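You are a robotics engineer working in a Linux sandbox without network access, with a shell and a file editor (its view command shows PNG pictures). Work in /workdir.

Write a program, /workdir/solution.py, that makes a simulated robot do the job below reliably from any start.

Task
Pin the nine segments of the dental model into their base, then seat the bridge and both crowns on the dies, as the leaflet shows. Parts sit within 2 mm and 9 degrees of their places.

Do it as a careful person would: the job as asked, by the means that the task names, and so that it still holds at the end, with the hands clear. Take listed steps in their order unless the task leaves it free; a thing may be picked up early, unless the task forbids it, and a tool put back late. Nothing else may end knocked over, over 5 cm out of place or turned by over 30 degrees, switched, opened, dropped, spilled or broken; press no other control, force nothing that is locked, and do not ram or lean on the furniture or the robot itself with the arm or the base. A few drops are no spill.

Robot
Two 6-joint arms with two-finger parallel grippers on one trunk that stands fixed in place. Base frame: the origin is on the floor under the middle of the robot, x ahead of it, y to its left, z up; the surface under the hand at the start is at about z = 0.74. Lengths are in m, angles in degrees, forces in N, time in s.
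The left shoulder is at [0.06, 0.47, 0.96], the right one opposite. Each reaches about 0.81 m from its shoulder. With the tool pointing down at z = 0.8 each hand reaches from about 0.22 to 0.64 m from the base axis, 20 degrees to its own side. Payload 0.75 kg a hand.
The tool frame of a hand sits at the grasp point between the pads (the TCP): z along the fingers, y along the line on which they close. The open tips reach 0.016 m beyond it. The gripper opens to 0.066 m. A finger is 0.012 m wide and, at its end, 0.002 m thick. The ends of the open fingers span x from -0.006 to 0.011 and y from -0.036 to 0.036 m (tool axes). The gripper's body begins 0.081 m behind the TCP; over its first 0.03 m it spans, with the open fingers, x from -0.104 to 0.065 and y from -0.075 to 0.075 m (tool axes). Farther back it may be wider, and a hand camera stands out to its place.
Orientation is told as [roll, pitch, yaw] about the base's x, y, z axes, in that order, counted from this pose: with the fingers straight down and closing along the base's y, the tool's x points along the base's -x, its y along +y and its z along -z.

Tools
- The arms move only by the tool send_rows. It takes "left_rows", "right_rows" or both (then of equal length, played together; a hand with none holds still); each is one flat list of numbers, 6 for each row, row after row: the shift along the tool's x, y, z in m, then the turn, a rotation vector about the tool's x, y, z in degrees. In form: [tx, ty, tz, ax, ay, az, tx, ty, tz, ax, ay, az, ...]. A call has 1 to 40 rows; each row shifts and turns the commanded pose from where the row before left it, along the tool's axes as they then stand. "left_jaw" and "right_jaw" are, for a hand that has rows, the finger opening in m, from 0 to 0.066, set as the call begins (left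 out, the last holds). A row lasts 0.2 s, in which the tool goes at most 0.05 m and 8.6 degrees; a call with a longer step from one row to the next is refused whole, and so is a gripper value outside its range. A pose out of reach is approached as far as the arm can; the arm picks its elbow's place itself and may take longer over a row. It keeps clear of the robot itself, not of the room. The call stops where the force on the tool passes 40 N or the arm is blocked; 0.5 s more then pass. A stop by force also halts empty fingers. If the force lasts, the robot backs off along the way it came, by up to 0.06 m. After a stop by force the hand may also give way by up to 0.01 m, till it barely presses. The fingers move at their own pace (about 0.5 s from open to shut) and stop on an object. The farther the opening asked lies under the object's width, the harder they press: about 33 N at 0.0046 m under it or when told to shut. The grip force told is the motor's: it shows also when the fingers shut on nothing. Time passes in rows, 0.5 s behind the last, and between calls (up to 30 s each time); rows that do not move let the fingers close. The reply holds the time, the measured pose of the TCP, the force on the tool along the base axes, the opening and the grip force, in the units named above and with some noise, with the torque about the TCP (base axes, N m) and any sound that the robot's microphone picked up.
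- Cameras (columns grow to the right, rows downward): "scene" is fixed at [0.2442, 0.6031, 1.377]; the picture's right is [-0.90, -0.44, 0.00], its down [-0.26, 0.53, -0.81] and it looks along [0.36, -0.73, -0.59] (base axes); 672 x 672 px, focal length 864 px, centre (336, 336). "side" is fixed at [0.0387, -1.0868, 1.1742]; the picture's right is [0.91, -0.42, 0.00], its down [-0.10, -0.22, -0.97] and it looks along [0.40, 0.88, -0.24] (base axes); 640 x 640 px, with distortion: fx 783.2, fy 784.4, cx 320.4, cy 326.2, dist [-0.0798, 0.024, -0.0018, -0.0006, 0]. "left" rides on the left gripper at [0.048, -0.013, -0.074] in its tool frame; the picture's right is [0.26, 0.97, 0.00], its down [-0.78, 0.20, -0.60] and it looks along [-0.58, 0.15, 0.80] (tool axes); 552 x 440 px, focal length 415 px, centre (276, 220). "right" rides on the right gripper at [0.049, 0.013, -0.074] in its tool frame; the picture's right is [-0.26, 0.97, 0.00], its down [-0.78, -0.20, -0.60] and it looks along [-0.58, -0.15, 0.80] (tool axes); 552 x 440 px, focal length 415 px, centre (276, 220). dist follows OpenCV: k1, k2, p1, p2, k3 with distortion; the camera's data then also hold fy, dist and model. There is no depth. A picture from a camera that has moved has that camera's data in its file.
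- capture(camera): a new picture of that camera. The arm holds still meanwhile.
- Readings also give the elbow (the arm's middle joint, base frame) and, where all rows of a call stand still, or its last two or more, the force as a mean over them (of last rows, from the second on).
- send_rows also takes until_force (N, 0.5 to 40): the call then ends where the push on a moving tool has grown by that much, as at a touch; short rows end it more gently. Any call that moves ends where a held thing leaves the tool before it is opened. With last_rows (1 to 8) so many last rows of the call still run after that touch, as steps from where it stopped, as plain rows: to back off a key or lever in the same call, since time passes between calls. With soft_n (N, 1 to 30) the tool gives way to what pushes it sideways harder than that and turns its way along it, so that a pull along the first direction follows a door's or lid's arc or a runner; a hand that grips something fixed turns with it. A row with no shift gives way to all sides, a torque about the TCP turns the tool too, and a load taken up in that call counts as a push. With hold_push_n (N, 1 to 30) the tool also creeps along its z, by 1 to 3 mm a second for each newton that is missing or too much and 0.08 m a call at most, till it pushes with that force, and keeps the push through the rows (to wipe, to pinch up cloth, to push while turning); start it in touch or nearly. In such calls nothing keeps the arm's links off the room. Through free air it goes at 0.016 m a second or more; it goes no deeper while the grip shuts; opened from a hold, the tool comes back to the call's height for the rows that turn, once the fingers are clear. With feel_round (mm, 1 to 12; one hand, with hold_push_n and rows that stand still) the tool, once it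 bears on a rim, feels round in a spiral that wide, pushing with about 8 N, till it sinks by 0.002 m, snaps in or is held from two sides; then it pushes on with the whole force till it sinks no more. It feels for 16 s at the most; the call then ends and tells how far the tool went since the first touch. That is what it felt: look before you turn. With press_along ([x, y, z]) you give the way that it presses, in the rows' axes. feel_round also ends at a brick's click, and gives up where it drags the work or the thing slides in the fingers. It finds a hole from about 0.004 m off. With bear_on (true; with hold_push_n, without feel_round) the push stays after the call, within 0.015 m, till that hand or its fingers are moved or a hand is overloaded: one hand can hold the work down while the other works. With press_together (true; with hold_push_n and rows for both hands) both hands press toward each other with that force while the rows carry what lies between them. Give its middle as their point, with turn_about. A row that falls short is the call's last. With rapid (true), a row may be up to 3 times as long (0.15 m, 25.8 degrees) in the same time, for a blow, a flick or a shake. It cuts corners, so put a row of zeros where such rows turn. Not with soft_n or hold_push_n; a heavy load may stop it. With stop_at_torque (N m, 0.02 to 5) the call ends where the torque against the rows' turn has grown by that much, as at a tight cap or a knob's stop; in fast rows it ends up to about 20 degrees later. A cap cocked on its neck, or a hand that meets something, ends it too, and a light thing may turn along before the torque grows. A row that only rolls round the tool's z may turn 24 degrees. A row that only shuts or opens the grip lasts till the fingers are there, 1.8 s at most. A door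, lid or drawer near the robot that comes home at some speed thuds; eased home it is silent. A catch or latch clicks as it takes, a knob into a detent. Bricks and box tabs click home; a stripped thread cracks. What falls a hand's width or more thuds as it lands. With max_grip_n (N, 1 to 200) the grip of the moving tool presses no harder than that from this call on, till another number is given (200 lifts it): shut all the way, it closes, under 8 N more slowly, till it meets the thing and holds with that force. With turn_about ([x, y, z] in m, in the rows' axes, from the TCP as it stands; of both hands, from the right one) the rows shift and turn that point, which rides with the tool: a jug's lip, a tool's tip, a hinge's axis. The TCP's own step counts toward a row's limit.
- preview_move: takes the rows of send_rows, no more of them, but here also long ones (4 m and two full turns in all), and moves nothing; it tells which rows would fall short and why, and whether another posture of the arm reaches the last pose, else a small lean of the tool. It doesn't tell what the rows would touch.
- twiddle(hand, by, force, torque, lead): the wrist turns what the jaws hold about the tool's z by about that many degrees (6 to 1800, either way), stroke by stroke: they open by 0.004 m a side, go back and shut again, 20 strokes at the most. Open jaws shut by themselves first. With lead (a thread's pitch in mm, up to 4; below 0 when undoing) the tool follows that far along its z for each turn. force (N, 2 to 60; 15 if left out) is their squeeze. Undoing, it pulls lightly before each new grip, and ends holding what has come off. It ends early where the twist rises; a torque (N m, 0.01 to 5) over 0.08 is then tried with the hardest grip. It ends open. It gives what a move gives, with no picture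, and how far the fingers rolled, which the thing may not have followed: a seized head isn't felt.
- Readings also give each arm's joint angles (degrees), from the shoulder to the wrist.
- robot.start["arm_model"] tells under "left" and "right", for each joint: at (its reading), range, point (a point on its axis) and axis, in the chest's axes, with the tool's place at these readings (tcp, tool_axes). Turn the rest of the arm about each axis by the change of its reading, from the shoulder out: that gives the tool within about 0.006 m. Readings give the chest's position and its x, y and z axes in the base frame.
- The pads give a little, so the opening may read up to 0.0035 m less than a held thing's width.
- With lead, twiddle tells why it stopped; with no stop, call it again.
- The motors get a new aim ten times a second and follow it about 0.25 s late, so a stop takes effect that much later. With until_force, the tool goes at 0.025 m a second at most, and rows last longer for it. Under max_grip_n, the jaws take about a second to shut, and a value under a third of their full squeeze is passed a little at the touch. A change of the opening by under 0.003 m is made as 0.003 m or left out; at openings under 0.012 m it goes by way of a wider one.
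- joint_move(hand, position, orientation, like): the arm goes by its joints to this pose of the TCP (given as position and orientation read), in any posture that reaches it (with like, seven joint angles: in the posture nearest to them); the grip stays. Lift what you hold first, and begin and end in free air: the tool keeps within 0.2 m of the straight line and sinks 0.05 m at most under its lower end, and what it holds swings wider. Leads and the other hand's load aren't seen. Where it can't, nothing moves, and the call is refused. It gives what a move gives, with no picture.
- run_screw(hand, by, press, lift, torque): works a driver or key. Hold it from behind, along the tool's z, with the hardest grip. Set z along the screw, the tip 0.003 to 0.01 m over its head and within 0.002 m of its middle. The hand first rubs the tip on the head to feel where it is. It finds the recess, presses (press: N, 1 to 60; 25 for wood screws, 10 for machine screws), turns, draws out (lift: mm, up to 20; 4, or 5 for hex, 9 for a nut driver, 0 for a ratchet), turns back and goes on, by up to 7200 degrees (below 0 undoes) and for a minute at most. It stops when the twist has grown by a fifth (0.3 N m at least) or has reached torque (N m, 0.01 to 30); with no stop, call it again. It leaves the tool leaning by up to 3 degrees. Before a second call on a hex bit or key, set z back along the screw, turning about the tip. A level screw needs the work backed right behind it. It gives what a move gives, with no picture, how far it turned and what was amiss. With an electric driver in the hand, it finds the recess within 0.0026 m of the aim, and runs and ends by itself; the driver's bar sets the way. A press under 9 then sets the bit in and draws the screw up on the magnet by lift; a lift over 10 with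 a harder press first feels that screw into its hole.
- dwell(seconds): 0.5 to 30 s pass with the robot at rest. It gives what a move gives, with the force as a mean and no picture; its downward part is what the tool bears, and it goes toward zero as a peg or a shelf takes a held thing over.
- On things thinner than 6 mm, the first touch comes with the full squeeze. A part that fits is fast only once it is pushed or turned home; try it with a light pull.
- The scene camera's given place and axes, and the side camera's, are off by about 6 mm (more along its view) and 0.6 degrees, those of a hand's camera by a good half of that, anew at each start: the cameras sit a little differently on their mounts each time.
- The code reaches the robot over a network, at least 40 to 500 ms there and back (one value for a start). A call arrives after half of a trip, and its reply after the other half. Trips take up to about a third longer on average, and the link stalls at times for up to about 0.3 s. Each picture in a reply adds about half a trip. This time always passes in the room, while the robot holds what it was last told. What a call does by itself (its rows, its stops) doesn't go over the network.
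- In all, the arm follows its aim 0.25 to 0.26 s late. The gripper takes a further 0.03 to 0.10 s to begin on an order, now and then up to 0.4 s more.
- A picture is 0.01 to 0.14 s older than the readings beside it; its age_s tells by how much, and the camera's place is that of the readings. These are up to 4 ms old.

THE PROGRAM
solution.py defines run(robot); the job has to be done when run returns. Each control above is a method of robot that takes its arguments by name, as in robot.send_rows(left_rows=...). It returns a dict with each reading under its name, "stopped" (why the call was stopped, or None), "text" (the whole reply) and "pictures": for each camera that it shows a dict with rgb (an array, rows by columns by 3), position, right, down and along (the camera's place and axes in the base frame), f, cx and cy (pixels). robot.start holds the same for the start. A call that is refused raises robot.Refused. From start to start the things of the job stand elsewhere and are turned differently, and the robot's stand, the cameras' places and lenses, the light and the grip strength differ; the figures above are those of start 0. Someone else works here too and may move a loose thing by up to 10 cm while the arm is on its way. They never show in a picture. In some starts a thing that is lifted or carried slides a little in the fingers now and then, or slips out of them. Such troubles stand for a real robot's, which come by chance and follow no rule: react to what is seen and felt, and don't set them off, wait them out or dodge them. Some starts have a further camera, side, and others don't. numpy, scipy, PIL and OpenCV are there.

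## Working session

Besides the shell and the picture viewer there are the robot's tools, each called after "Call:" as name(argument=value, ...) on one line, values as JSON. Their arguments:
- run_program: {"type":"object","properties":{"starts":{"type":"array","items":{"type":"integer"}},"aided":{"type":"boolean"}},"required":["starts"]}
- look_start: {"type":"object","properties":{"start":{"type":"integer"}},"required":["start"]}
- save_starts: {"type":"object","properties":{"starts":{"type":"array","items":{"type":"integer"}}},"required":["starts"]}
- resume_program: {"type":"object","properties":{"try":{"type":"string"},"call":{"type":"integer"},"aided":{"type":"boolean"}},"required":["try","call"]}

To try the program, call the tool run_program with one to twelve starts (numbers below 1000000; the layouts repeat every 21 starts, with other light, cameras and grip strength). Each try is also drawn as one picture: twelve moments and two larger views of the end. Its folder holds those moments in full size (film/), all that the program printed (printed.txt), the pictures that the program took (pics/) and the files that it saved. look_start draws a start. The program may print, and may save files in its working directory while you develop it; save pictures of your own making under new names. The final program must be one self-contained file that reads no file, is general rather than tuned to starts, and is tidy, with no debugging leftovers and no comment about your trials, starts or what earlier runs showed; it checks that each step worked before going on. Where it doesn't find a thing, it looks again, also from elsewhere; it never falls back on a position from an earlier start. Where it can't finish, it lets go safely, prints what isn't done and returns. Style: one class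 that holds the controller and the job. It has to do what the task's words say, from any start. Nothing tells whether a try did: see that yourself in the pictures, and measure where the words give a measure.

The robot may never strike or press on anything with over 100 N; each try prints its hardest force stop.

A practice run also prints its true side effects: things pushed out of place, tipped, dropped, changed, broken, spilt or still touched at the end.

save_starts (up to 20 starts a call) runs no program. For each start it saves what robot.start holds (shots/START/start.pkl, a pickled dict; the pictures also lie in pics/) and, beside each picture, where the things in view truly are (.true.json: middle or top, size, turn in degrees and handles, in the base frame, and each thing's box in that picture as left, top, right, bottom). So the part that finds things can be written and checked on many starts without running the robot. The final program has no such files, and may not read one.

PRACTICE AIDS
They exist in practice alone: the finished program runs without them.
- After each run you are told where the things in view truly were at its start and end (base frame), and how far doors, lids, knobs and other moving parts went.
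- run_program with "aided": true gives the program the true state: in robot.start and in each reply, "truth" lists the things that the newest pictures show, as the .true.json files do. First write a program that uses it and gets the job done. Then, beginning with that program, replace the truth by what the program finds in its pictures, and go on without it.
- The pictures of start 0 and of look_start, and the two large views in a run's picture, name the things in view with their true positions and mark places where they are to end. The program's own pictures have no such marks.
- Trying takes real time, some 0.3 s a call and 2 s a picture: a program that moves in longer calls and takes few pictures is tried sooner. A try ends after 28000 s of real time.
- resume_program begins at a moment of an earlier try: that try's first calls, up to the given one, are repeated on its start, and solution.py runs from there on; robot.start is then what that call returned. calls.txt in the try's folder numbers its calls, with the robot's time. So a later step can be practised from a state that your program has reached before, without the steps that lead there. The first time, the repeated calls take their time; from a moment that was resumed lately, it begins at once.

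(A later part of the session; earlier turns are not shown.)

View /workdir/tmp/a.png

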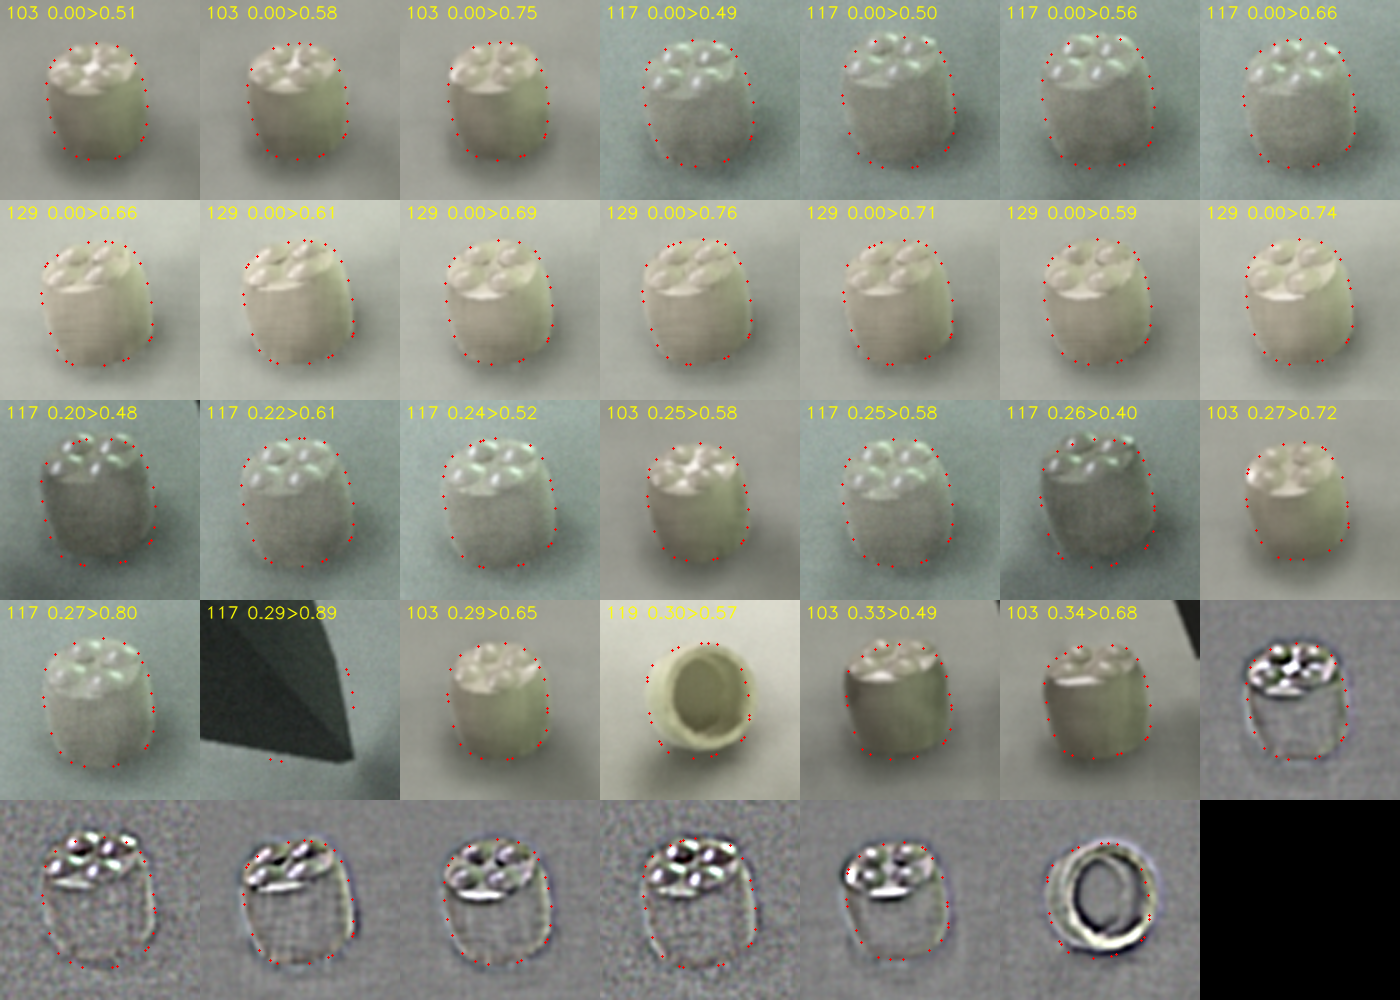

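```bash
cd /workdir && wc -l job.py && cat wrap.py
```

```text
1924 job.py
"""dev wrapper: logs, dumps of every observe, checkpoints"""
import traceback,shutil
from dv import *
class Proxy:
    def __init__(s,robot): s.r=robot; s.n=0; s.start=robot.start; s.Refused=robot.Refused; s.log=[]; s.seen={a:(np.array(b['centre'])*1e3,b['yaw']) for a,b in truth(robot.start.get('truth') or []).items()}; s.now=None
    def __getattr__(s,k):
        def call(**kw):
            s.n+=1; r=getattr(s.r,k)(**kw); s.log.append((s.n,k,kw,{a:b for a,b in r.items() if a not in('pictures',)}))
            odd={a:b for a,b in r.items() if b and not(a in('text','t','pictures','truth','stops so far') or a.startswith(('left','right','chest')))}
            for a,b in truth(r.get('truth') or []).items():
                c=np.array(b['centre'])*1e3; o=s.seen.get(a); s.seen[a]=c,b['yaw']
                if o is not None and a!=s.now and (np.linalg.norm(c-o[0])>3.5 or abs((b['yaw']-o[1]+180)%360-180)>5): print('  ## moved',s.n,a,o,'->',c,b['yaw'],b.get('tilt'))
            if odd: print('  !!',s.n,k,str(odd)[:200])
            if r.get('heard')=='crash': raise RuntimeError('Error: crash heard')
            return r
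        return call
def state(j): return pickle.dumps({k:({a:b for a,b in v.items() if a not in('pictures','arm_model','truth')} if k=='reply' else v) for k,v in j.__dict__.items() if k!='robot'})
class Dev(DentalJob):
    quiet=False
    def capture(s,hand):
        p=super().capture(hand); p.n=s.robot.n; p.all_marks=[]; os.makedirs('obs',exist_ok=True)
        pickle.dump(dict(rgb=p.image.astype(np.uint8),f=p.focal,cx=p.centre[0]+.5,cy=p.centre[1]+.5),open('obs/p%03d.pkl'%p.n,'wb')); return p
    def try_places(s,name,p,places,*a):
        pickle.dump((state(s),name,[(p.n,p.hand)],(places,a)),open('obs/t%03d.pkl'%p.n,'wb')); s.quiet=True; t=time.process_time(); m,F=super().try_places(name,p,places,*a); s.quiet=False
        i=np.argsort(-m)[:4]; print('   tried c%d'%p.n,len(places),'%.0fs'%(time.process_time()-t),[(rest_of(name,F[k]),round(m[k],1)) for k in i],put(F[i[0]],SHAPES[name].middle).round(),'true',s.robot.seen.get(name)); return m,F
    def odd_spots(s,name): print('  ## searching',name,s.robot.n); yield from super().odd_spots(name)
    def lay_down(s,name): print('  ## laying',name,s.robot.n); super().lay_down(name)
    def shown(s,names,P):
        if s.quiet: return super().shown(names,P)
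        tot=0
        for p in P:
            o=s.outline(p,names); tot+=o.weights.sum()
            if len(o.points) and getattr(s,'inside',0): p.all_marks.append((o,*find_edges(p,o.pixels,o.normals,o.tints,2))); np.save('obs/c%03d.npy'%p.n,np.median(o.pixels,0))
        r=super().shown(names,P); s.share=r,tot
        if not getattr(s,'inside',0): print('   shown',names[0].split()[0],'%.2f/%d'%s.share)
        return r
    def move(s,hand,tool,learn=False):
        super().move(hand,tool,learn); e=put(s.world(hand),NIB)-put(tool,NIB); print('    m%d'%s.robot.n,hand[0],e.round(1),'%.1f'%np.degrees(np.linalg.norm(gap(tool,s.world(hand))[3:])))
    def observe(s,name,*P,**kw):
        if s.quiet: return super().observe(name,*P,**kw)
        os.makedirs('obs',exist_ok=True); s.k=getattr(s,'k',0)+1; st=state(s); t=time.process_time()
        cam=P[0].camera; A=inverse(s.world(cam))@s.world(name); s.inside=1; r=super().observe(name,*P,**kw); s.inside=0; e=gap(A,inverse(s.world(cam))@s.world(name))
        pickle.dump((st,name,[(p.n,p.hand) for p in P],kw),open('obs/%03d.pkl'%s.k,'wb'))
        for p in P:
            p.all_marks=p.all_marks[-2:]; cv2.imwrite('obs/d%03d.jpg'%p.n,draw(p),[1,85])
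        print('  o%d c%s %s %s%.2f/%d'%(s.k,'+'.join(str(p.n)+p.hand[0] for p in P),name.split()[0],'' if r else 'FAIL ',*s.share),e[:3].round(1),np.degrees(e[3:]).round(1),'%.1fs'%(time.process_time()-t),file=s.out,flush=True)
        return r
    def checkpoint(s,tag):
        open('ck_%s.pkl'%tag,'wb').write(state(s)); print('==',tag,'call',s.robot.n,'t',s.reply['t'])
    def fit(s,name,*a,**kw):
        s.checkpoint(name.split()[0]); s.robot.now=name; return super().fit(name,*a,**kw)
    def turn_support(s,name): print('  ## turning',name,s.robot.n); super().turn_support(name)
    def press(s,name): print('  ## pressing',name,s.robot.n); super().press(name)
    def command_joints(s,hand,joints):
        super().command_joints(hand,joints)
        if 'leaflet' in s.robot.seen:
            c,yaw=s.robot.seen['leaflet']; P=put(inverse(at(c[0],c[1],740,yaw)),cloud(whole_hand(s.world(hand),s.opening(hand)),5))
            d=np.maximum((P[:,2]*193-(P[:,1]+96.5)*265)/328,np.abs(P[:,0])-210).min()
            if d<min(12,getattr(s,'least',99)-2): s.least=d; print('  ## leaflet %.0f at'%d,s.robot.n,hand)
    @property
    def out(s): return sys.stdout
def go(robot,cls=Dev,resume=None,main=None):
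    R=Proxy(robot); shutil.copy('/workdir/job.py','job_used.py')
    if resume:
        j=cls.__new__(cls); j.__dict__.update(pickle.load(open(resume[0],'rb'))); j.robot=R; R.n=resume[1]
    else: j=cls(R)
    real=sys.stdout; sys.stdout=open('full.txt','w',1)
    try: (main or cls.run)(j)
    except Exception: traceback.print_exc(file=sys.stdout)
    sys.stdout=real; pickle.dump(R.log,open('calls.pkl','wb')); open('ck_end.pkl','wb').write(state(j))
    print(open('full.txt').readlines()[-1][-120:].strip(),'cpu %.0f'%time.process_time())
def load(run,k):
    st,name,P,kw=pickle.load(open(glob.glob(f'/workdir/runs/{run}/obs/{k:03d}.pkl')[0],'rb')); j=DentalJob.__new__(DentalJob); j.__dict__.update(pickle.loads(st))
    return j,name,[picture(pickle.load(open(glob.glob(f'/workdir/runs/{run}/obs/p{n:03d}.pkl')[0],'rb')),h) for n,h in P]
def go_on(robot,run,tag='end',count=1,cls=Dev,before=None):
    """resume at a checkpoint of a run and fit the next parts"""
    d=f'/workdir/runs/{run}'
    n=int(open(d+'/calls.txt').readlines()[-1].split()[0]) if tag=='end' else int([l for l in open(d+'/full.txt') if l.startswith('== '+tag+' ')][0].split()[3])
    def main(j):
        j.__dict__.setdefault('hand','right'); j.__dict__.setdefault('mishaps',0); j.__dict__.setdefault('turned',set()); j.k=0
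        if before: before(j)
        for name in [p for p in PARTS if p not in j.done][:count]:
            j.fit(name); j.assume(name,'base',PARTS[name].seat,IN_SEAT); j.done.add(name)
        print('resumed parts done')
    go(robot,cls,(f'{d}/ck_{tag}.pkl',n),main)
class Dropper(Dev):
    """drops each part once at a random spot"""
    chance,hunt,budget={},.1,900
    def note(s,reply):
        super().note(reply)
        if s.robot.n>getattr(s,'began',0)+s.budget: raise RuntimeError('Error: over budget')
    def fit(s,name):
        s.rng=np.random.default_rng(int(s.reply['t']*10)); s.todrop=s.rng.random()<s.chance.get(name[:3],0); s.began=s.robot.n
        try: super().fit(name)
        except Trouble as t: print('## FAILED',t); raise
    def pass_over(s,name,tk): print('  ## passing',name,s.robot.n); super().pass_over(name,tk)
    def carry_on(s,name,stuck):
        if not s.todrop: return super().carry_on(name,stuck)
        s.todrop=False; h=s.hand; P=s.obstacles(name)
        while 1:
            p=np.r_[s.rng.uniform(280,560),SIDE[h]*s.rng.uniform(-60,450),BENCH+s.rng.uniform(25,50)]
            T=pose(aimed(s.rng.uniform(0,360),s.rng.uniform(-15,70)),p)
            if np.linalg.norm((P-p)[:,:2],axis=1).min()>45 and s.strain(h,[T,raised(T,60)])<3 and s.has_room(T,40,P): break
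        s.travel(h,T); s.set_jaws(h,s.opening(h)+20); s.lift(h,50); s.travel(h,s.looking_at(h,p*[1,1,0]+BENCH*UP,bearing(h,p),-5,330),66); s.capture(h)
        c=s.robot.seen[name][0]; print('  ## dropped',s.robot.n,p.round(),c)
        if s.rng.random()<s.hunt or c[2]>760: s.assume(name,PARTS[name].support,PARTS[name].slot,IN_SLOT)
        else: s.assume_lying(name,at(c[0]+s.rng.normal()*6,c[1]+s.rng.normal()*6,BENCH)@rests(name)[0],10,30)
        s.checkpoint('lost'+name.split()[0])
class Some(Dropper):
    """fits only some parts, and goes on after a failure"""
    parts,budget=('pur','bar','blu','red','gre','sil','gol','whi'),700
    def run(s):
        s.prepare()
        for name in PARTS:
            if name[:3] not in s.parts: continue
            try: s.fit(name); s.assume(name,'base',PARTS[name].seat,IN_SEAT); s.done.add(name)
            except (Trouble,RuntimeError) as t:
                print('## gave up',name,t); s.began=s.robot.n
                for h in SIDE:
                    try: s.withdraw(h)
                    except Trouble as t: print('## withdraw',t)
                if s.parent[name] in SIDE: s.assume(name,PARTS[name].support,PARTS[name].slot,IN_SLOT)
            print('## end',name,s.robot.n,s.robot.seen.get(name))
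        print('done',len(s.done))
class Mover(Some):
    """puts each part of the tile down somewhere near, as it stood, and forgets about it"""
    parts=('pur','blu','red','gre','sil','gol','whi')
    def carry_on(s,name,stuck):
        if not s.todrop: return Dev.carry_on(s,name,stuck)
        s.todrop=False; h=s.hand; T0=s.world('tile')@PARTS[name].slot; others=s.things(without=[name,'tile']); P=s.obstacles(name)
        for k in range(9999):
            a=s.rng.uniform(0,6.28); T=at(*s.rng.uniform(12,100)*np.array([np.cos(a),np.sin(a),0]))@T0; pts=put(T,SHAPES[name].points[::7])
            on=covers(TILE,put(inverse(s.world('tile')),pts))
            if not on.all():
                if s.rng.random()<.85 or clearance([(s.world('tile'),TILE)],pts-6*UP)<6: continue
                T=raised(T,-6)
            tool=T@inverse(s.local[name])
            if clearance(others,pts)>12 and T[0,3]<630 and s.strain(h,[tool,raised(tool,40)])<5 and s.has_room(raised(tool,1),24,P): break
        s.travel(h,raised(tool,20))
        for z in (8,3,1): s.move(h,raised(tool,z),learn=True)
        s.set_jaws(h,s.opening(h)+14); s.lift(h,50); s.capture(h)
        print('  ## dropped',s.robot.n,T0[:3,3].round(),s.robot.seen[name][0]); s.assume(name,'tile',PARTS[name].slot,IN_SLOT); s.lifted.discard(name)
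class Twister(Some):
    """misjudges a crown's yaw, and is blind to the cusps till some stage"""
    parts=('pre','blu','gre','gol','whi'); blind=None; stage=None
    def fit(s,name):
        s.blind=None
        if name in CROWNS:
            r=np.random.default_rng(int(s.reply['t']*10)); s.blind=r.choice(['grasp','aim','enter','is_seated','is_seated']); s.err=r.choice([-1,1])*r.uniform(10,30)
            print('  ## twist',name,s.blind,round(s.err)); s.local[name]=s.local[name]@at(0,0,0,s.err)
        super().fit(name)
    def read_cusps(s,name,p):
        if s.blind and s.blind in [f.name for f in traceback.extract_stack()]: s.blind=None
        if not s.blind: print('   c%d true'%p.n,s.robot.seen[name][1],'belief %.0f'%np.degrees(np.arctan2(*s.world(name)[1::-1,0]))); super().read_cusps(name,p)
```

```bash
cd /workdir && sed -n 1,520p job.py
```

```text
"""Pins the nine segments of a dental model into their base, then seats the bridge and the crowns.

Lengths are in mm and poses are 4 x 4 matrices. One Kalman filter holds the poses of all things together with
the errors of the arms; it is fed by fitting the outlines of solid models to the hand cameras' pictures. While
one hand sets a part, the other watches it from the side.
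"""
from functools import lru_cache
from itertools import chain, product
from types import SimpleNamespace

import cv2
import numpy as np
from scipy.spatial import ConvexHull
from scipy.spatial.transform import Rotation

# ---------------------------------------------------------------------------------------------------- geometry

UP = np.array([0., 0., 1.])
DOWN = np.diag([-1., 1., -1.])


def pose(rotation=np.eye(3), place=(0, 0, 0)):
    matrix = np.eye(4)
    matrix[:3, :3], matrix[:3, 3] = rotation, place
    return matrix


def rotation_of(vector):
    return cv2.Rodrigues(np.asarray(vector, float))[0]


def vector_of(rotation):
    return Rotation.from_matrix(rotation).as_rotvec()


def at(x, y, z, yaw=0.):
    """An upright pose, turned by yaw degrees."""
    return pose(rotation_of(UP * np.radians(yaw)), (x, y, z))


def raised(matrix, height):
    return at(0, 0, height) @ matrix


def inverse(matrix):
    return pose(matrix[:3, :3].T, -matrix[:3, :3].T @ matrix[:3, 3])


def put(matrix, points):
    return np.asarray(points) @ matrix[:3, :3].T + matrix[:3, 3]


def step(twist):
    """The pose that a shift and a rotation vector lead to."""
    return pose(rotation_of(twist[3:]), twist[:3])


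def gap(start, end):
    """The shift and rotation vector from one pose to another, in the axes of the first."""
    between = inverse(start) @ end
    return np.r_[between[:3, 3], vector_of(between[:3, :3])]


def adjoint(matrix):
    """Carries small twists out of a frame into its parent."""
    rotation = matrix[:3, :3]
    return np.block([[rotation, np.cross(matrix[:3, 3], rotation.T).T], [np.zeros((3, 3)), rotation]])


def aimed(azimuth, tilt):
    """Tool axes with the fingers leaning from straight down toward the azimuth."""
    return rotation_of([0, 0, np.radians(azimuth)]) @ rotation_of([0, -np.radians(tilt), 0]) @ DOWN


def unit(vectors):
    return vectors / (np.linalg.norm(vectors, axis=-1, keepdims=True) + 1e-12)


def spread(shift, turn):
    """A pose's covariance from its deviations in mm and degrees."""
    return np.diag(np.r_[np.broadcast_to(shift, 3), np.radians(np.broadcast_to(turn, 3))] ** 2)


# -------------------------------------------------------------------------------------------------------- arms

SIDE = {'left': 1, 'right': -1}
OTHER = {'left': 'right', 'right': 'left'}
UPPER_ARM, FOREARM, WRIST = np.hypot(60, 300), 300., 199.7
SAG, FRICTION = np.radians([[0, -1.35, -.4, 0, -.2, 0], [.25, .85, .35, .18, .2, .26]])
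DECISIVE = np.radians([.35, .5, .6, .7, .7, .7])
JOINT_RANGE = np.radians([[-170, 170], [-100, 69.5], [4, 175], [-170, 170], [3, 124], [-170, 170]])


def shoulder(hand):
    return np.array([60., 470. * SIDE[hand], 960.])


def bearing(hand, point):
    """The azimuth of a point, seen from a hand's shoulder."""
    return np.degrees(np.arctan2(*(point - shoulder(hand))[1::-1]))


def forward(hand, joints):
    """The tool's pose, the joints' twists and the elbow's place."""
    turning, bending = UP * -SIDE[hand], np.array([0., 1., 0.])
    links = ((0, 0, 0), (0, 0, 0), (60, 0, 300), (0, 0, 0), (0, 0, FOREARM), (0, 0, 0))
    rotation, place, axes, places = np.eye(3), shoulder(hand), [], []
    for link, axis, angle in zip(links, (turning, bending, bending, turning, bending, turning), joints):
        place = place + rotation @ link
        axes.append(rotation @ axis)
        places.append(place)
        rotation = rotation @ rotation_of(axis * angle)
    return pose(rotation, place + WRIST * rotation[:, 2]), np.c_[np.cross(places, axes), axes].T, places[2]


def reach_left(hand, tool):
    """How much farther the arm could stretch."""
    return UPPER_ARM + FOREARM - np.linalg.norm(put(tool, -WRIST * UP) - shoulder(hand))


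def within_reach(hand, tool, spare):
    """The pose, drawn toward the shoulder till the arm has so much reach to spare."""
    inward = unit((shoulder(hand) - put(tool, -WRIST * UP)) * [1, 1, 0])
    return at(*inward * max(0., spare - reach_left(hand, tool))) @ tool


def solve_arm(hand, tool):
    """The joint angles for a tool pose, elbow up; None out of reach."""
    wrist = put(tool, -WRIST * UP) - shoulder(hand)
    cosine = (wrist @ wrist - UPPER_ARM ** 2 - FOREARM ** 2) / (2 * UPPER_ARM * FOREARM)
    if abs(cosine) > 0.9995:
        return None
    bend, lean, waist = np.arccos(cosine), np.arctan2(60, 300), np.arctan2(wrist[1], wrist[0])
    upper = (np.arctan2(np.hypot(*wrist[:2]), wrist[2]) - lean
             - np.arctan2(FOREARM * np.sin(bend), UPPER_ARM + FOREARM * cosine))
    rest = (rotation_of(UP * waist) @ rotation_of([0, upper + bend + lean, 0])).T @ tool[:3, :3]
    sign = -SIDE[hand]
    joints = np.array([sign * waist, upper, bend + lean, sign * np.arctan2(rest[1, 2], rest[0, 2]),
                       np.arccos(np.clip(rest[2, 2], -1, 1)), sign * np.arctan2(rest[2, 1], -rest[2, 0])])
    return joints if np.all((joints > JOINT_RANGE[:, 0]) & (joints < JOINT_RANGE[:, 1])) else None


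def trail_terms(hand, joints, ways):
    """How the joints' sags and frictions add up to their lag behind the command when they slide these ways."""
    loads = np.ones(6)
    loads[1] = np.linalg.norm((put(forward(hand, joints)[0], -100 * UP) - shoulder(hand))[:2]) / 550
    return loads[:, None] * np.c_[np.eye(6), np.diag(ways)]


def tool_from(position, orientation):
    return pose(Rotation.from_euler('xyz', orientation, degrees=True).as_matrix() @ DOWN, np.array(position) * 1e3)


def read_joints(reply, hand):
    """The joint angles that agree best with all readings of an arm."""
    joints = np.radians(np.delete(reply[hand + '_joint angles'], 2))
    read = tool_from(reply[hand + '_position'], reply[hand + '_orientation'])
    tool, twists, elbow = forward(hand, joints)
    weights = np.r_[1, 1, 1, np.full(3, np.degrees(1))]
    rows = np.vstack([weights[:, None] * adjoint(inverse(tool)) @ twists, np.degrees(np.eye(6)),
                      (adjoint(at(*-elbow)) @ twists)[:3] * [1, 1, 0, 0, 0, 0]])
    misses = np.r_[weights * gap(tool, read), np.zeros(6), np.array(reply[hand + '_elbow']) * 1e3 - elbow]
    return joints + np.linalg.lstsq(rows, misses, rcond=None)[0]


# ------------------------------------------------------------------------------------------------ solid models

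# What sets a colour off from the pale bench, as weights of red, green and blue and of a change either way (gloss).
TINT = {'pale': (0, 0, 0, 0), 'dark': (-1 / 3, -1 / 3, -1 / 3, 0), 'tan': (.5, .5, -1, 0), 'red': (1, -.7, -.3, 0),
        'green': (-.7, .8, -.4, 0), 'blue': (-.6, -.5, .8, 0), 'purple': (.3, -1, .5, 0),
        'gold': (.4, .3, -1, .3), 'silver': (-.08, -.08, -.08, .6), 'white': (0, 0, 0, .35),
        'glazed': (-.12, -.12, -.12, .7)}


def box(xs, ys, zs):
    return np.array(list(product(xs, ys, zs)), float)


def rings(x, y, levels, oval=1., turn=0., corners=10):
    """Corners of a round body with the given (height, radius) levels."""
    angles = (np.arange(corners) + .5) * 2 * np.pi / corners
    points = [(r * np.cos(a), r * oval * np.sin(a), z) for z, r in levels for a in angles]
    return put(at(x, y, 0, -np.degrees(turn)), points)


def slab(half_outline, levels):
    """Corners of a plate that is symmetric about its x axis, with the given (height, inset) levels."""
    outline = np.vstack([half_outline, np.array(half_outline)[::-1] * [1, -1]])
    normals = unit(np.roll(outline, -1, 0) - outline)[:, ::-1] * [1, -1]
    before = np.roll(normals, 1, 0)
    outward = (normals + before) / (1 + (normals * before).sum(1))[:, None]
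    return np.vstack([np.c_[outline - inset * outward, np.full(len(outline), z)] for z, inset in levels])


def model(pieces, spacing=.6):
    """A body made of convex (corners, colour) pieces, with points along all their edges."""
    solids, samples, cones = [], [], []
    for index, (corners, colour) in enumerate(pieces):
        hull = ConvexHull(corners)
        centre = corners.mean(0)
        radius = np.linalg.norm(corners - centre, axis=1).max()
        solids.append(SimpleNamespace(planes=np.unique(hull.equations.round(5), axis=0), corners=corners,
                                      centre=centre, radius=radius, tint=TINT[colour]))
        cones += [np.r_[(face.sum(0) + centre) / 4, abs(np.linalg.det(face - centre))]
                  for face in corners[hull.simplices]]
        for face, side in product(range(len(hull.simplices)), range(3)):
            normal, next_normal = hull.equations[[face, hull.neighbors[face, side]], :3]
            if face < hull.neighbors[face, side] and normal @ next_normal < .9999:
                start, end = corners[np.delete(hull.simplices[face], side)]
                count = int(np.linalg.norm(end - start) / (spacing * max(1., radius / 25))) + 1
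                samples += [np.r_[start + (end - start) * (i + .5) / count, (end - start) / count,
                                  normal, next_normal, index] for i in range(count)]
    points, runs, normals, next_normals, owners = np.split(np.array(samples), [3, 6, 9, 12], axis=1)
    middle = np.average(np.array(cones)[:, :3], 0, np.array(cones)[:, 3])
    return SimpleNamespace(solids=solids, points=points, runs=runs, normals=normals, next_normals=next_normals,
                           owners=owners[:, 0].astype(int), middle=middle)


def entry(planes, origins, rays):
    """How far along each ray a convex solid begins; infinite where the ray's line misses it."""
    rates = rays @ planes[:, :3].T + 1e-9
    crossings = -(origins @ planes[:, :3].T + planes[:, 3]) / rates
    near = np.where(rates < 0, crossings, -np.inf).max(-1)
    return np.where(near < np.where(rates > 0, crossings, np.inf).min(-1), near, np.inf)


def covers(shape, points):
    """Which points, in the model's axes, lie over or under its first piece."""
    return np.isfinite(entry(shape.solids[0].planes, points, UP))


def clearance(bodies, points):
    """The least distance (or a little less) from the points to the (pose, model) bodies."""
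    return min((put(inverse(place), points) @ solid.planes[:, :3].T + solid.planes[:, 3]).max(1).min()
               for place, shape in bodies for solid in shape.solids)


# A segment's x runs along the arch, its y toward the tongue, and z = 0 is its sole. Its gum is a profile swept
# through (x, y, turn) stations; teeth are (x, y, half length, half width, height, turn); a die has
# (x, y, stump radius, collar radius); the first pin is the thick one.
TOOTH = ((0, .88), (.32, 1.01), (.62, 1.), (.96, .74), (1., .58))
SHOULDER, STUMP_TOP = 15., 20.
CROSS_PINS = ((0, -3.56), (0, 3.56))
SEGMENTS = {
    'front teeth segment': dict(
        seat=(-23.14, -2.76, -75.61), stand='left stand', slot=(-16.27, 2.81), pins=((-12.28, 3.62), (13.25, 2.42)),
        stations=((-14.9, 6.7, 1.04), (-10.67, 1.08, .68), (-5.56, -2.04, .34), (0, -3.05, 0), (5.44, -2.12, -.3),
                  (10.88, .38, -.62), (16.4, 4.78, -.75)),
        teeth=((-13.15, 4.42, 3.25, 2.63, 7.7, .95), (-7.73, -.61, 4.25, 2.73, 8.4, .55),
               (.35, -2.68, 4.38, 2.7, 8.4, -.03), (7.57, -.97, 3.31, 2.63, 7.7, -.41),
               (13.59, 2.68, 3.88, 3.47, 8.35, -.67))),
    'canine segment': dict(
        seat=(-17.12, 15.62, -142.87), stand='left stand', slot=(30.16, 0), pins=CROSS_PINS,
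        stations=((-3.5, 0, .09), (3.5, 0, -.11)), teeth=((0, 0, 3.9, 3.73, 8.4, 0),)),
    'purple die': dict(
        seat=(-10.8, -19.38, -27.36), stand='right stand', slot=(-35.9, 0), pins=CROSS_PINS,
        stations=((-3.63, 0, .08), (3.63, 0, -.07)), die=(0, .14, 1.97, 3.53)),
    'premolar segment': dict(
        seat=(-7.09, 20.92, -156.76), stand='right stand', slot=(-71.38, 0), pins=((-3.51, -.1), (3.45, -.13)),
        stations=((-7.4, 0, .11), (0, -.45, 0), (7.4, 0, -.13)),
        teeth=((-3.95, -.05, 3.88, 4.62, 7.5, .03), (3.75, -.05, 3.92, 4.62, 7.6, -.05))),
    'bare ridge segment': dict(
        seat=(-3.8, -22.41, -19.94), stand='right stand', slot=(71.19, 0), pins=CROSS_PINS,
        stations=((-3.47, 0, .04), (3.47, 0, -.05))),
    'blue die': dict(
        seat=(5.49, 25.11, -168.21), stand='right stand', slot=(37.76, 0), pins=CROSS_PINS,
        stations=((-5.42, 0, .06), (5.42, 0, -.07)), die=(-.05, .14, 3.42, 5.1)),
    'red die': dict(
        seat=(5.21, -25.02, -12.48), stand='left stand', slot=(-64.4, 0), pins=CROSS_PINS,
        stations=((-5.41, 0, .06), (5.41, 0, -.06)), die=(-.05, .12, 3.42, 5.1)),
    'green die': dict(
        seat=(17.55, 26.8, -175.86), stand='left stand', slot=(64.41, 0), pins=CROSS_PINS,
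        stations=((-6.28, 0, .06), (6.28, 0, -.06)), die=(.92, .08, 3.42, 5.1)),
    'back molar segment': dict(
        seat=(18.69, -26.8, -3.93), stand='right stand', slot=(0, 0), pins=((-3.81, .03), (3.96, .03)),
        stations=((-7.8, 0, .08), (0, -.3, 0), (7.9, 0, -.08)), teeth=((-2.35, 0, 5.5, 5.45, 7.15, 0),)),
}
CROWN = ((0, 4.7), (2.8, 5.12), (5.3, 5.05), (7.4, 4.5), (8.15, 3.25))
CUSPS, CUSP_RADIUS = box((-1.87, 1.87), (-1.87, 1.87), [8]), 1.5
BRIDGE = ((-8.5, 0, ((0, 3.35), (2.8, 3.62), (5.3, 3.6), (7.4, 3.1), (7.95, 2.1))),
          (-1., -.3, ((.3, 1.4), (2.2, 2.8), (4.6, 3.55), (6.8, 3.45), (7.5, 2.9))), (8.5, 0, CROWN))


def segment(name, seat, stand, slot, pins, stations, teeth=(), die=None):
    top = 14.9 if teeth else 12.55 if die else 14.
    across, heights = np.array([(-6.77, 0), (6.77, 0), (-6.77, 10.1), (6.77, 10.1), (-4.55, top), (4.55, top)]).T
    sections = [np.c_[x + across * np.sin(a), y + across * np.cos(a), heights] for x, y, a in stations]
    pieces = [(np.vstack(pair), 'tan') for pair in zip(sections, sections[1:])]
    pieces += [(rings(*pins[0], ((0, 1.22), (-7.4, 1.22), (-11, .35))), 'tan'),
               (rings(*pins[1], ((0, .82), (-5.3, .82), (-8.7, .3))), 'tan')]
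    for x, y, length, width, height, turn in teeth:
        pieces.append((rings(x, y, [(top + z * height, r * length) for z, r in TOOTH], width / length, turn), 'tan'))
    holds = [(x, y, top + .5) for x, y, *_ in teeth] or [(0, 0, 7.2)]
    if len(teeth) > 2:
        holds.append(np.mean([holds[0], holds[-1]], 0))
    if die:
        x, y, stump, collar = die
        pieces += [(rings(x, y, ((top, .9 * collar), (SHOULDER, collar)), corners=12), 'tan'),
                   (rings(x, y, ((SHOULDER, stump), (STUMP_TOP, .87 * stump)), corners=16), name.split()[0])]
        holds = [(x, y, SHOULDER + 1.4)]
    return SimpleNamespace(shape=model(pieces), support=stand, slot=at(*slot, 0), seat=at(*seat[:2], 0, seat[2]),
                           hand=stand.split()[0], holds=holds, depth=11., pins=pins, dies=(), give=np.ones(3),
                           feet=np.c_[pins, (-11, -8.7)], free_side=-np.sign(seat[1]) * (len(teeth) < 3),
                           least_share=.5)


def stump(die):
    return np.array([*SEGMENTS[die]['die'][:2], SHOULDER])


def stump_place(die):
    return put(at(*SEGMENTS[die]['seat'][:2], 0, SEGMENTS[die]['seat'][2]), stump(die))


def mouth(x, y, radius):
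    return rings(x, y, ((-.03, radius), (.2, radius)), corners=12), 'dark'


def crown(die, colour, slot):
    shape = model([(rings(0, 0, CROWN, corners=16), colour), mouth(0, 0, 3.7)])
    return SimpleNamespace(shape=shape, support='tile', hand='right',
                           slot=at(slot, 0, 0), seat=at(*stump_place(die), SEGMENTS[die]['seat'][2]), dies=(die,),
                           holds=[(0, 0, 2.2)], depth=STUMP_TOP - SHOULDER, pins=(), feet=np.zeros((1, 3)),
                           free_side=-1, give=np.array([.08, .25, .08]), least_share=.35)


def bridge():
    dies = ('purple die', 'red die')
    small, big = map(stump_place, dies)
    yaw = np.degrees(np.arctan2(*(big - small)[1::-1]))
    pieces = [(rings(*piece, corners=16), 'silver') for piece in BRIDGE] + [mouth(-8.5, 0, 2.3), mouth(8.5, 0, 3.7)]
    return SimpleNamespace(shape=model(pieces), support='tile', hand='right',
                           slot=at(0, 0, 0, 90), seat=at(*(small + big) / 2, yaw), dies=dies,
                           holds=[(x, 0, 2.2) for x in (-6, 8.5)], depth=STUMP_TOP - SHOULDER, pins=(),
                           feet=np.array([(x, y, 0) for x, y, _ in BRIDGE[::-2]]), free_side=0,
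                           give=np.array([.2, .6, .8]), least_share=.35)


# The parts in the leaflet's order.
PARTS = {name: segment(name, **sizes) for name, sizes in SEGMENTS.items()}
PARTS.update({'silver bridge': bridge(), 'gold crown': crown('blue die', 'gold', -45),
              'white crown': crown('green die', 'white', 45)})

BENCH = 740.
BLOCK = ((37.6, 32), (28.3, 40.5), (12.6, 40.3), (-24.4, 29.4), (-39.1, 13.8))
RIM = ((41.5, 34.3), (29.9, 44.5), (12.2, 44.3), (-26.7, 33.1), (-43.1, 15.5))
HOLES = [(rings(*put(part.seat, (*pin, 0))[:2], ((-.2, radius), (.03, radius)), corners=12), 'dark')
         for part in PARTS.values() for pin, radius in zip(part.pins, (1.42, 1.02))]
STAND = model([(slab(((90, 22.5), (88.5, 24), (-88.5, 24), (-90, 22.5)), ((0, .5), (-.8, 0), (-22, 0))), 'dark')])
TILE = model([(slab(((64.9, 23.2), (64.2, 23.9), (-64.2, 23.9), (-64.9, 23.2)),
                    ((0, 1.1), (-1, 0), (-4.7, 0), (-6, .6))), 'glazed')])
BASE = model([(slab(RIM, ((-13.7, 1.15), (-15, 0), (-19.7, .5))), 'blue'),
              (slab(BLOCK, ((0, 0), (-13.7, -.25))), 'pale')] + HOLES)
FOOT = model([(box((-47, 47), (-47, 47), (-43.7, -38)), 'dark'), (rings(0, 0, ((-38, 28), (-20, 28))), 'dark')])

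# What carries the parts: its model, the height of its top, the hand that looks for it, how it may be turned, and
# the weights of red, green and blue by which it stands out.
BLUISH, DARK, ACROSS = (-.5, -.4, .9), TINT['dark'][:3], range(-150, -29, 6)
SUPPORTS = {
    'base': SimpleNamespace(shape=BASE, top=BENCH + 43.7, hand='right', yaws=range(-12, 13, 6), hue=BLUISH),
    'left stand': SimpleNamespace(shape=STAND, top=BENCH + 22, hand='left', yaws=ACROSS, hue=BLUISH),
    'right stand': SimpleNamespace(shape=STAND, top=BENCH + 22, hand='right', yaws=ACROSS, hue=BLUISH),
    'tile': SimpleNamespace(shape=TILE, top=BENCH + 6, hand='right', yaws=ACROSS, hue=DARK),
}
CROWNS = [name for name, part in PARTS.items() if len(part.dies) == 1]
SHAPES = {name: thing.shape for name, thing in {**SUPPORTS, **PARTS}.items()}

# The hand in tool axes; a finger's y counts from its pad. With the tool leaning, NIB is the fingers' lowest spot.
FINGER_ROOT = box((-15.2, 16.25), (3.85, 19.05), (-22,))
FINGERTIP = np.vstack([box((-1.25, 8.7), (0, 1.6), (16.55,)), FINGER_ROOT])
FINGER_BACK = np.vstack([FINGER_ROOT, box((-32, 32), (2, 42), (-81,))])
FINGERS = {sign: model([(piece * [1, sign, 1], 'dark') for piece in (FINGERTIP, FINGER_BACK)]) for sign in (1, -1)}
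PALM = model([(piece, 'dark') for piece in (
    box((-107, -20), (-24, 24), (-135, -81)), box((-32, 32), (-75, 75), (-118, -81)),
    box((-35, 35), (-35, 35), (-240, -118)), box((30, 68), (-32, 32), (-100, -65)))], spacing=4)
NIB = np.array([8.7, 0., 16.55])
PAD_GIVE = 1.6
# Plans are weighed by costs: one that is awkward, one that is hopeless, and that of passing a part from hand to hand.
AWKWARD, HOPELESS, PASSING = 6., 18., 2.


def fingers(tool, opening):
    return [(tool @ at(0, sign * opening / 2, 0), shape) for sign, shape in FINGERS.items()]


def whole_hand(tool, opening):
    return fingers(tool, opening) + [(tool, PALM)]


def cloud(bodies, every=1):
    return np.vstack([put(place, shape.points[::every]) for place, shape in bodies])


def overlap(bodies, points, margin):
    """How far the (pose, model) bodies must rise to be clear of the points and of the bench."""
    rise = -np.inf
    for place, shape in bodies:
        local = put(inverse(place), points)
        for solid in shape.solids:
            rise = max(rise, BENCH + margin - put(place, solid.corners)[:, 2].min(),
                       -entry(solid.planes - [0, 0, 0, margin], local, place[2, :3]).min(initial=np.inf))
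    return rise


def loosened(width):
    """The least opening that lets go of a width; the jaws reach narrower ones only by way of a wider one."""
    return max(width + 4, 12)


def release_height(tool, width, points):
    """How far over this pose the fingers can let go without touching the points."""
    near = points[np.linalg.norm(points - tool[:3, 3], axis=1) < 60]
    return max(0., *(overlap(fingers(tool, opening), near, .4) for opening in np.linspace(width, loosened(width), 3)))


def pinch(points, tool):
    """Where the pads would meet a part: (middle along y, width, skew of the line between the two in degrees)."""
    x, y, z = put(inverse(tool), points).T
    back = 16.55 - z
    between = (back > 0) & (x > -1.25 - .362 * back) & (x < 8.7 + .196 * back)
    if between.sum() < 6:
        return 0., 0., 90.
    sides = []
    for sign in (1, -1):
        out = (sign * y - .1 * back)[between]
        weights = np.exp((out - out.max()) / .2)
        sides.append(np.r_[weights @ np.c_[x, z][between] / weights.sum(), sign * out.max()])
    width = sides[0][2] - sides[1][2]
    return (sides[0][2] + sides[1][2]) / 2, width, np.degrees(np.arctan2(np.hypot(*(sides[0] - sides[1])[:2]), width))


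@lru_cache(maxsize=None)
def rests(name):
    """The poses in which a part can lie on a level surface, with its middle over the origin."""
    shape, found = SHAPES[name], []
    corners = np.vstack([solid.corners for solid in shape.solids]) - shape.middle
    for *normal, offset in sorted(ConvexHull(corners).equations, key=lambda face: -face[3]):
        up = -np.array(normal)
        rocked = unit(up + .09 * box(*[(-1, 0, 1)] * 3))
        if (corners @ rocked.T).min(0).max() < offset + 1e-6 and all(rest[2, :3] @ up < .955 for rest in found):
            ahead = np.eye(3)[2 * int(abs(up[2]) < .9)]
            ahead = unit(ahead - (ahead @ up) * up)
            found.append(pose([ahead, np.cross(up, ahead), up], -offset * UP) @ at(*-shape.middle))
    return [rest for rest in found if put(rest, shape.middle)[2] < put(found[0], shape.middle)[2] + 6]


def settle(name, place):
    """How a part that is let go in a pose will lie: the number of its rest, its pose, and how sure that is."""
    middle = SHAPES[name].middle
    efforts = np.array([(np.arccos(np.clip(rest[2, :3] @ place[2, :3], -1, 1)) + .01) * put(rest, middle)[2]
                        for rest in rests(name)])
    number = efforts.argmin()
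    turn = place[:3, :3] @ rests(name)[number][:3, :3].T
    yaw = np.degrees(np.arctan2(turn[1, 0] - turn[0, 1], turn[0, 0] + turn[1, 1]))
    sureness = 1 - efforts[number] / np.sort(efforts)[1]
    return number, at(*put(place, middle)[:2], BENCH, yaw) @ rests(name)[number], sureness


def rest_of(name, place):
    """The number of the rest that a part is in; None for one that stands upright."""
    return None if place[2, 2] > .9 else settle(name, place)[0]


def holding_poses(name, rest):
    """Tool poses at a standing part's holds, or with the fingertips just over the surface that it lies on."""
    part = PARTS[name]
    if rest is None:
        return [pose(aimed(azimuth, tilt), hold) @ at(*-NIB)
                for azimuth, tilt, hold in product(range(0, 360, 5), range(25, 61, 5), part.holds)]
    along = [(x, y, z) for x, y, _ in part.holds[-2:] for z in np.arange(3, part.shape.points[:, 2].max() + 1, 2.5)]
    spots = np.unique(put(rests(name)[rest], along)[:, :2].round(), axis=0)
    return [pose(aimed(azimuth, tilt), (*spot, 1.5 + 5 * abs(np.sin(np.radians(tilt))))) @ at(5, 0, 0) @ at(*-NIB)
            for azimuth, tilt, spot in product(range(0, 360, 15), (-39, -35, -20, 0, 20, 35, 42, 48), spots)]


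def unsteadiness(points, tool, width, lying):
    """A part that gets narrower by turning or sliding in the fingers will do so."""
    nib = put(tool, NIB)
    turns = [at(*nib, turn) @ at(*-nib) @ tool for turn in ((-12, 0, 12) if lying else (-24, 24))]
    slides = ((-2, -2.5), (2, -2.5), (0, 1)) if lying else ((0, 0),)
    widths = [pinch(points, turned @ at(x, 0, z))[1] for turned, (x, z) in product(turns, slides)]
    narrowing = max(width - min(widths) - .35, 0)
    return 8 * narrowing + 3 * np.ptp(widths[3:6]) if lying else 4 * narrowing + np.hypot(*nib[:2]) / 10


@lru_cache(maxsize=None)
def grips(name, rest):
    """The firm grips on a part in a rest: their cost, the tool's pose in the part's axes, and the width held."""
    lying = np.eye(4) if rest is None else rests(name)[rest]
    points, found = put(lying, SHAPES[name].points), []
    without_pins = points[SHAPES[name].points[:, 2] > -.1]
    for tool in holding_poses(name, rest):
        middle, width, skew = pinch(points, tool)
        if width > 2 and skew < 20 and pinch(without_pins, tool)[1] > width - .1:
            skew = max(skew, pinch(points, raised(tool, -.7))[2])
            cost = (skew / 8) ** 2 + unsteadiness(points, tool, width, rest is not None)
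            if cost < 9:
                found.append(SimpleNamespace(cost=cost, tool=inverse(lying) @ tool @ at(0, middle, 0), width=width))
    return found


def steepness(grip):
    """A cost for how far the fingers lean from the handiest angle when the part is upright."""
    tilt = np.degrees(np.arccos(np.clip(-grip.tool[2, 2], -1, 1)))
    return abs(tilt - 32) / 12 + max(tilt - 45, 0) ** 2 / 25


def taker_for(grip, takers):
    """Of some (cost, grip) pairs, the best by which a second hand can take a part that is held in a grip."""
    giver, best = cloud(whole_hand(grip.tool, grip.width + 6), 4), (np.inf, None)
    for cost, taker in takers:
        if cost + 1 < min(best[0], HOPELESS):
            cost += 14 / max(clearance(fingers(taker.tool, taker.width + 8), giver) - 1, 1e-3)
            cost += 40 / max(clearance([(taker.tool, PALM)], giver) - 8, 1e-3)
            best = min(best, (cost, taker), key=lambda option: option[0])
    return best


# ---------------------------------------------------------------------------------------------------- pictures
```

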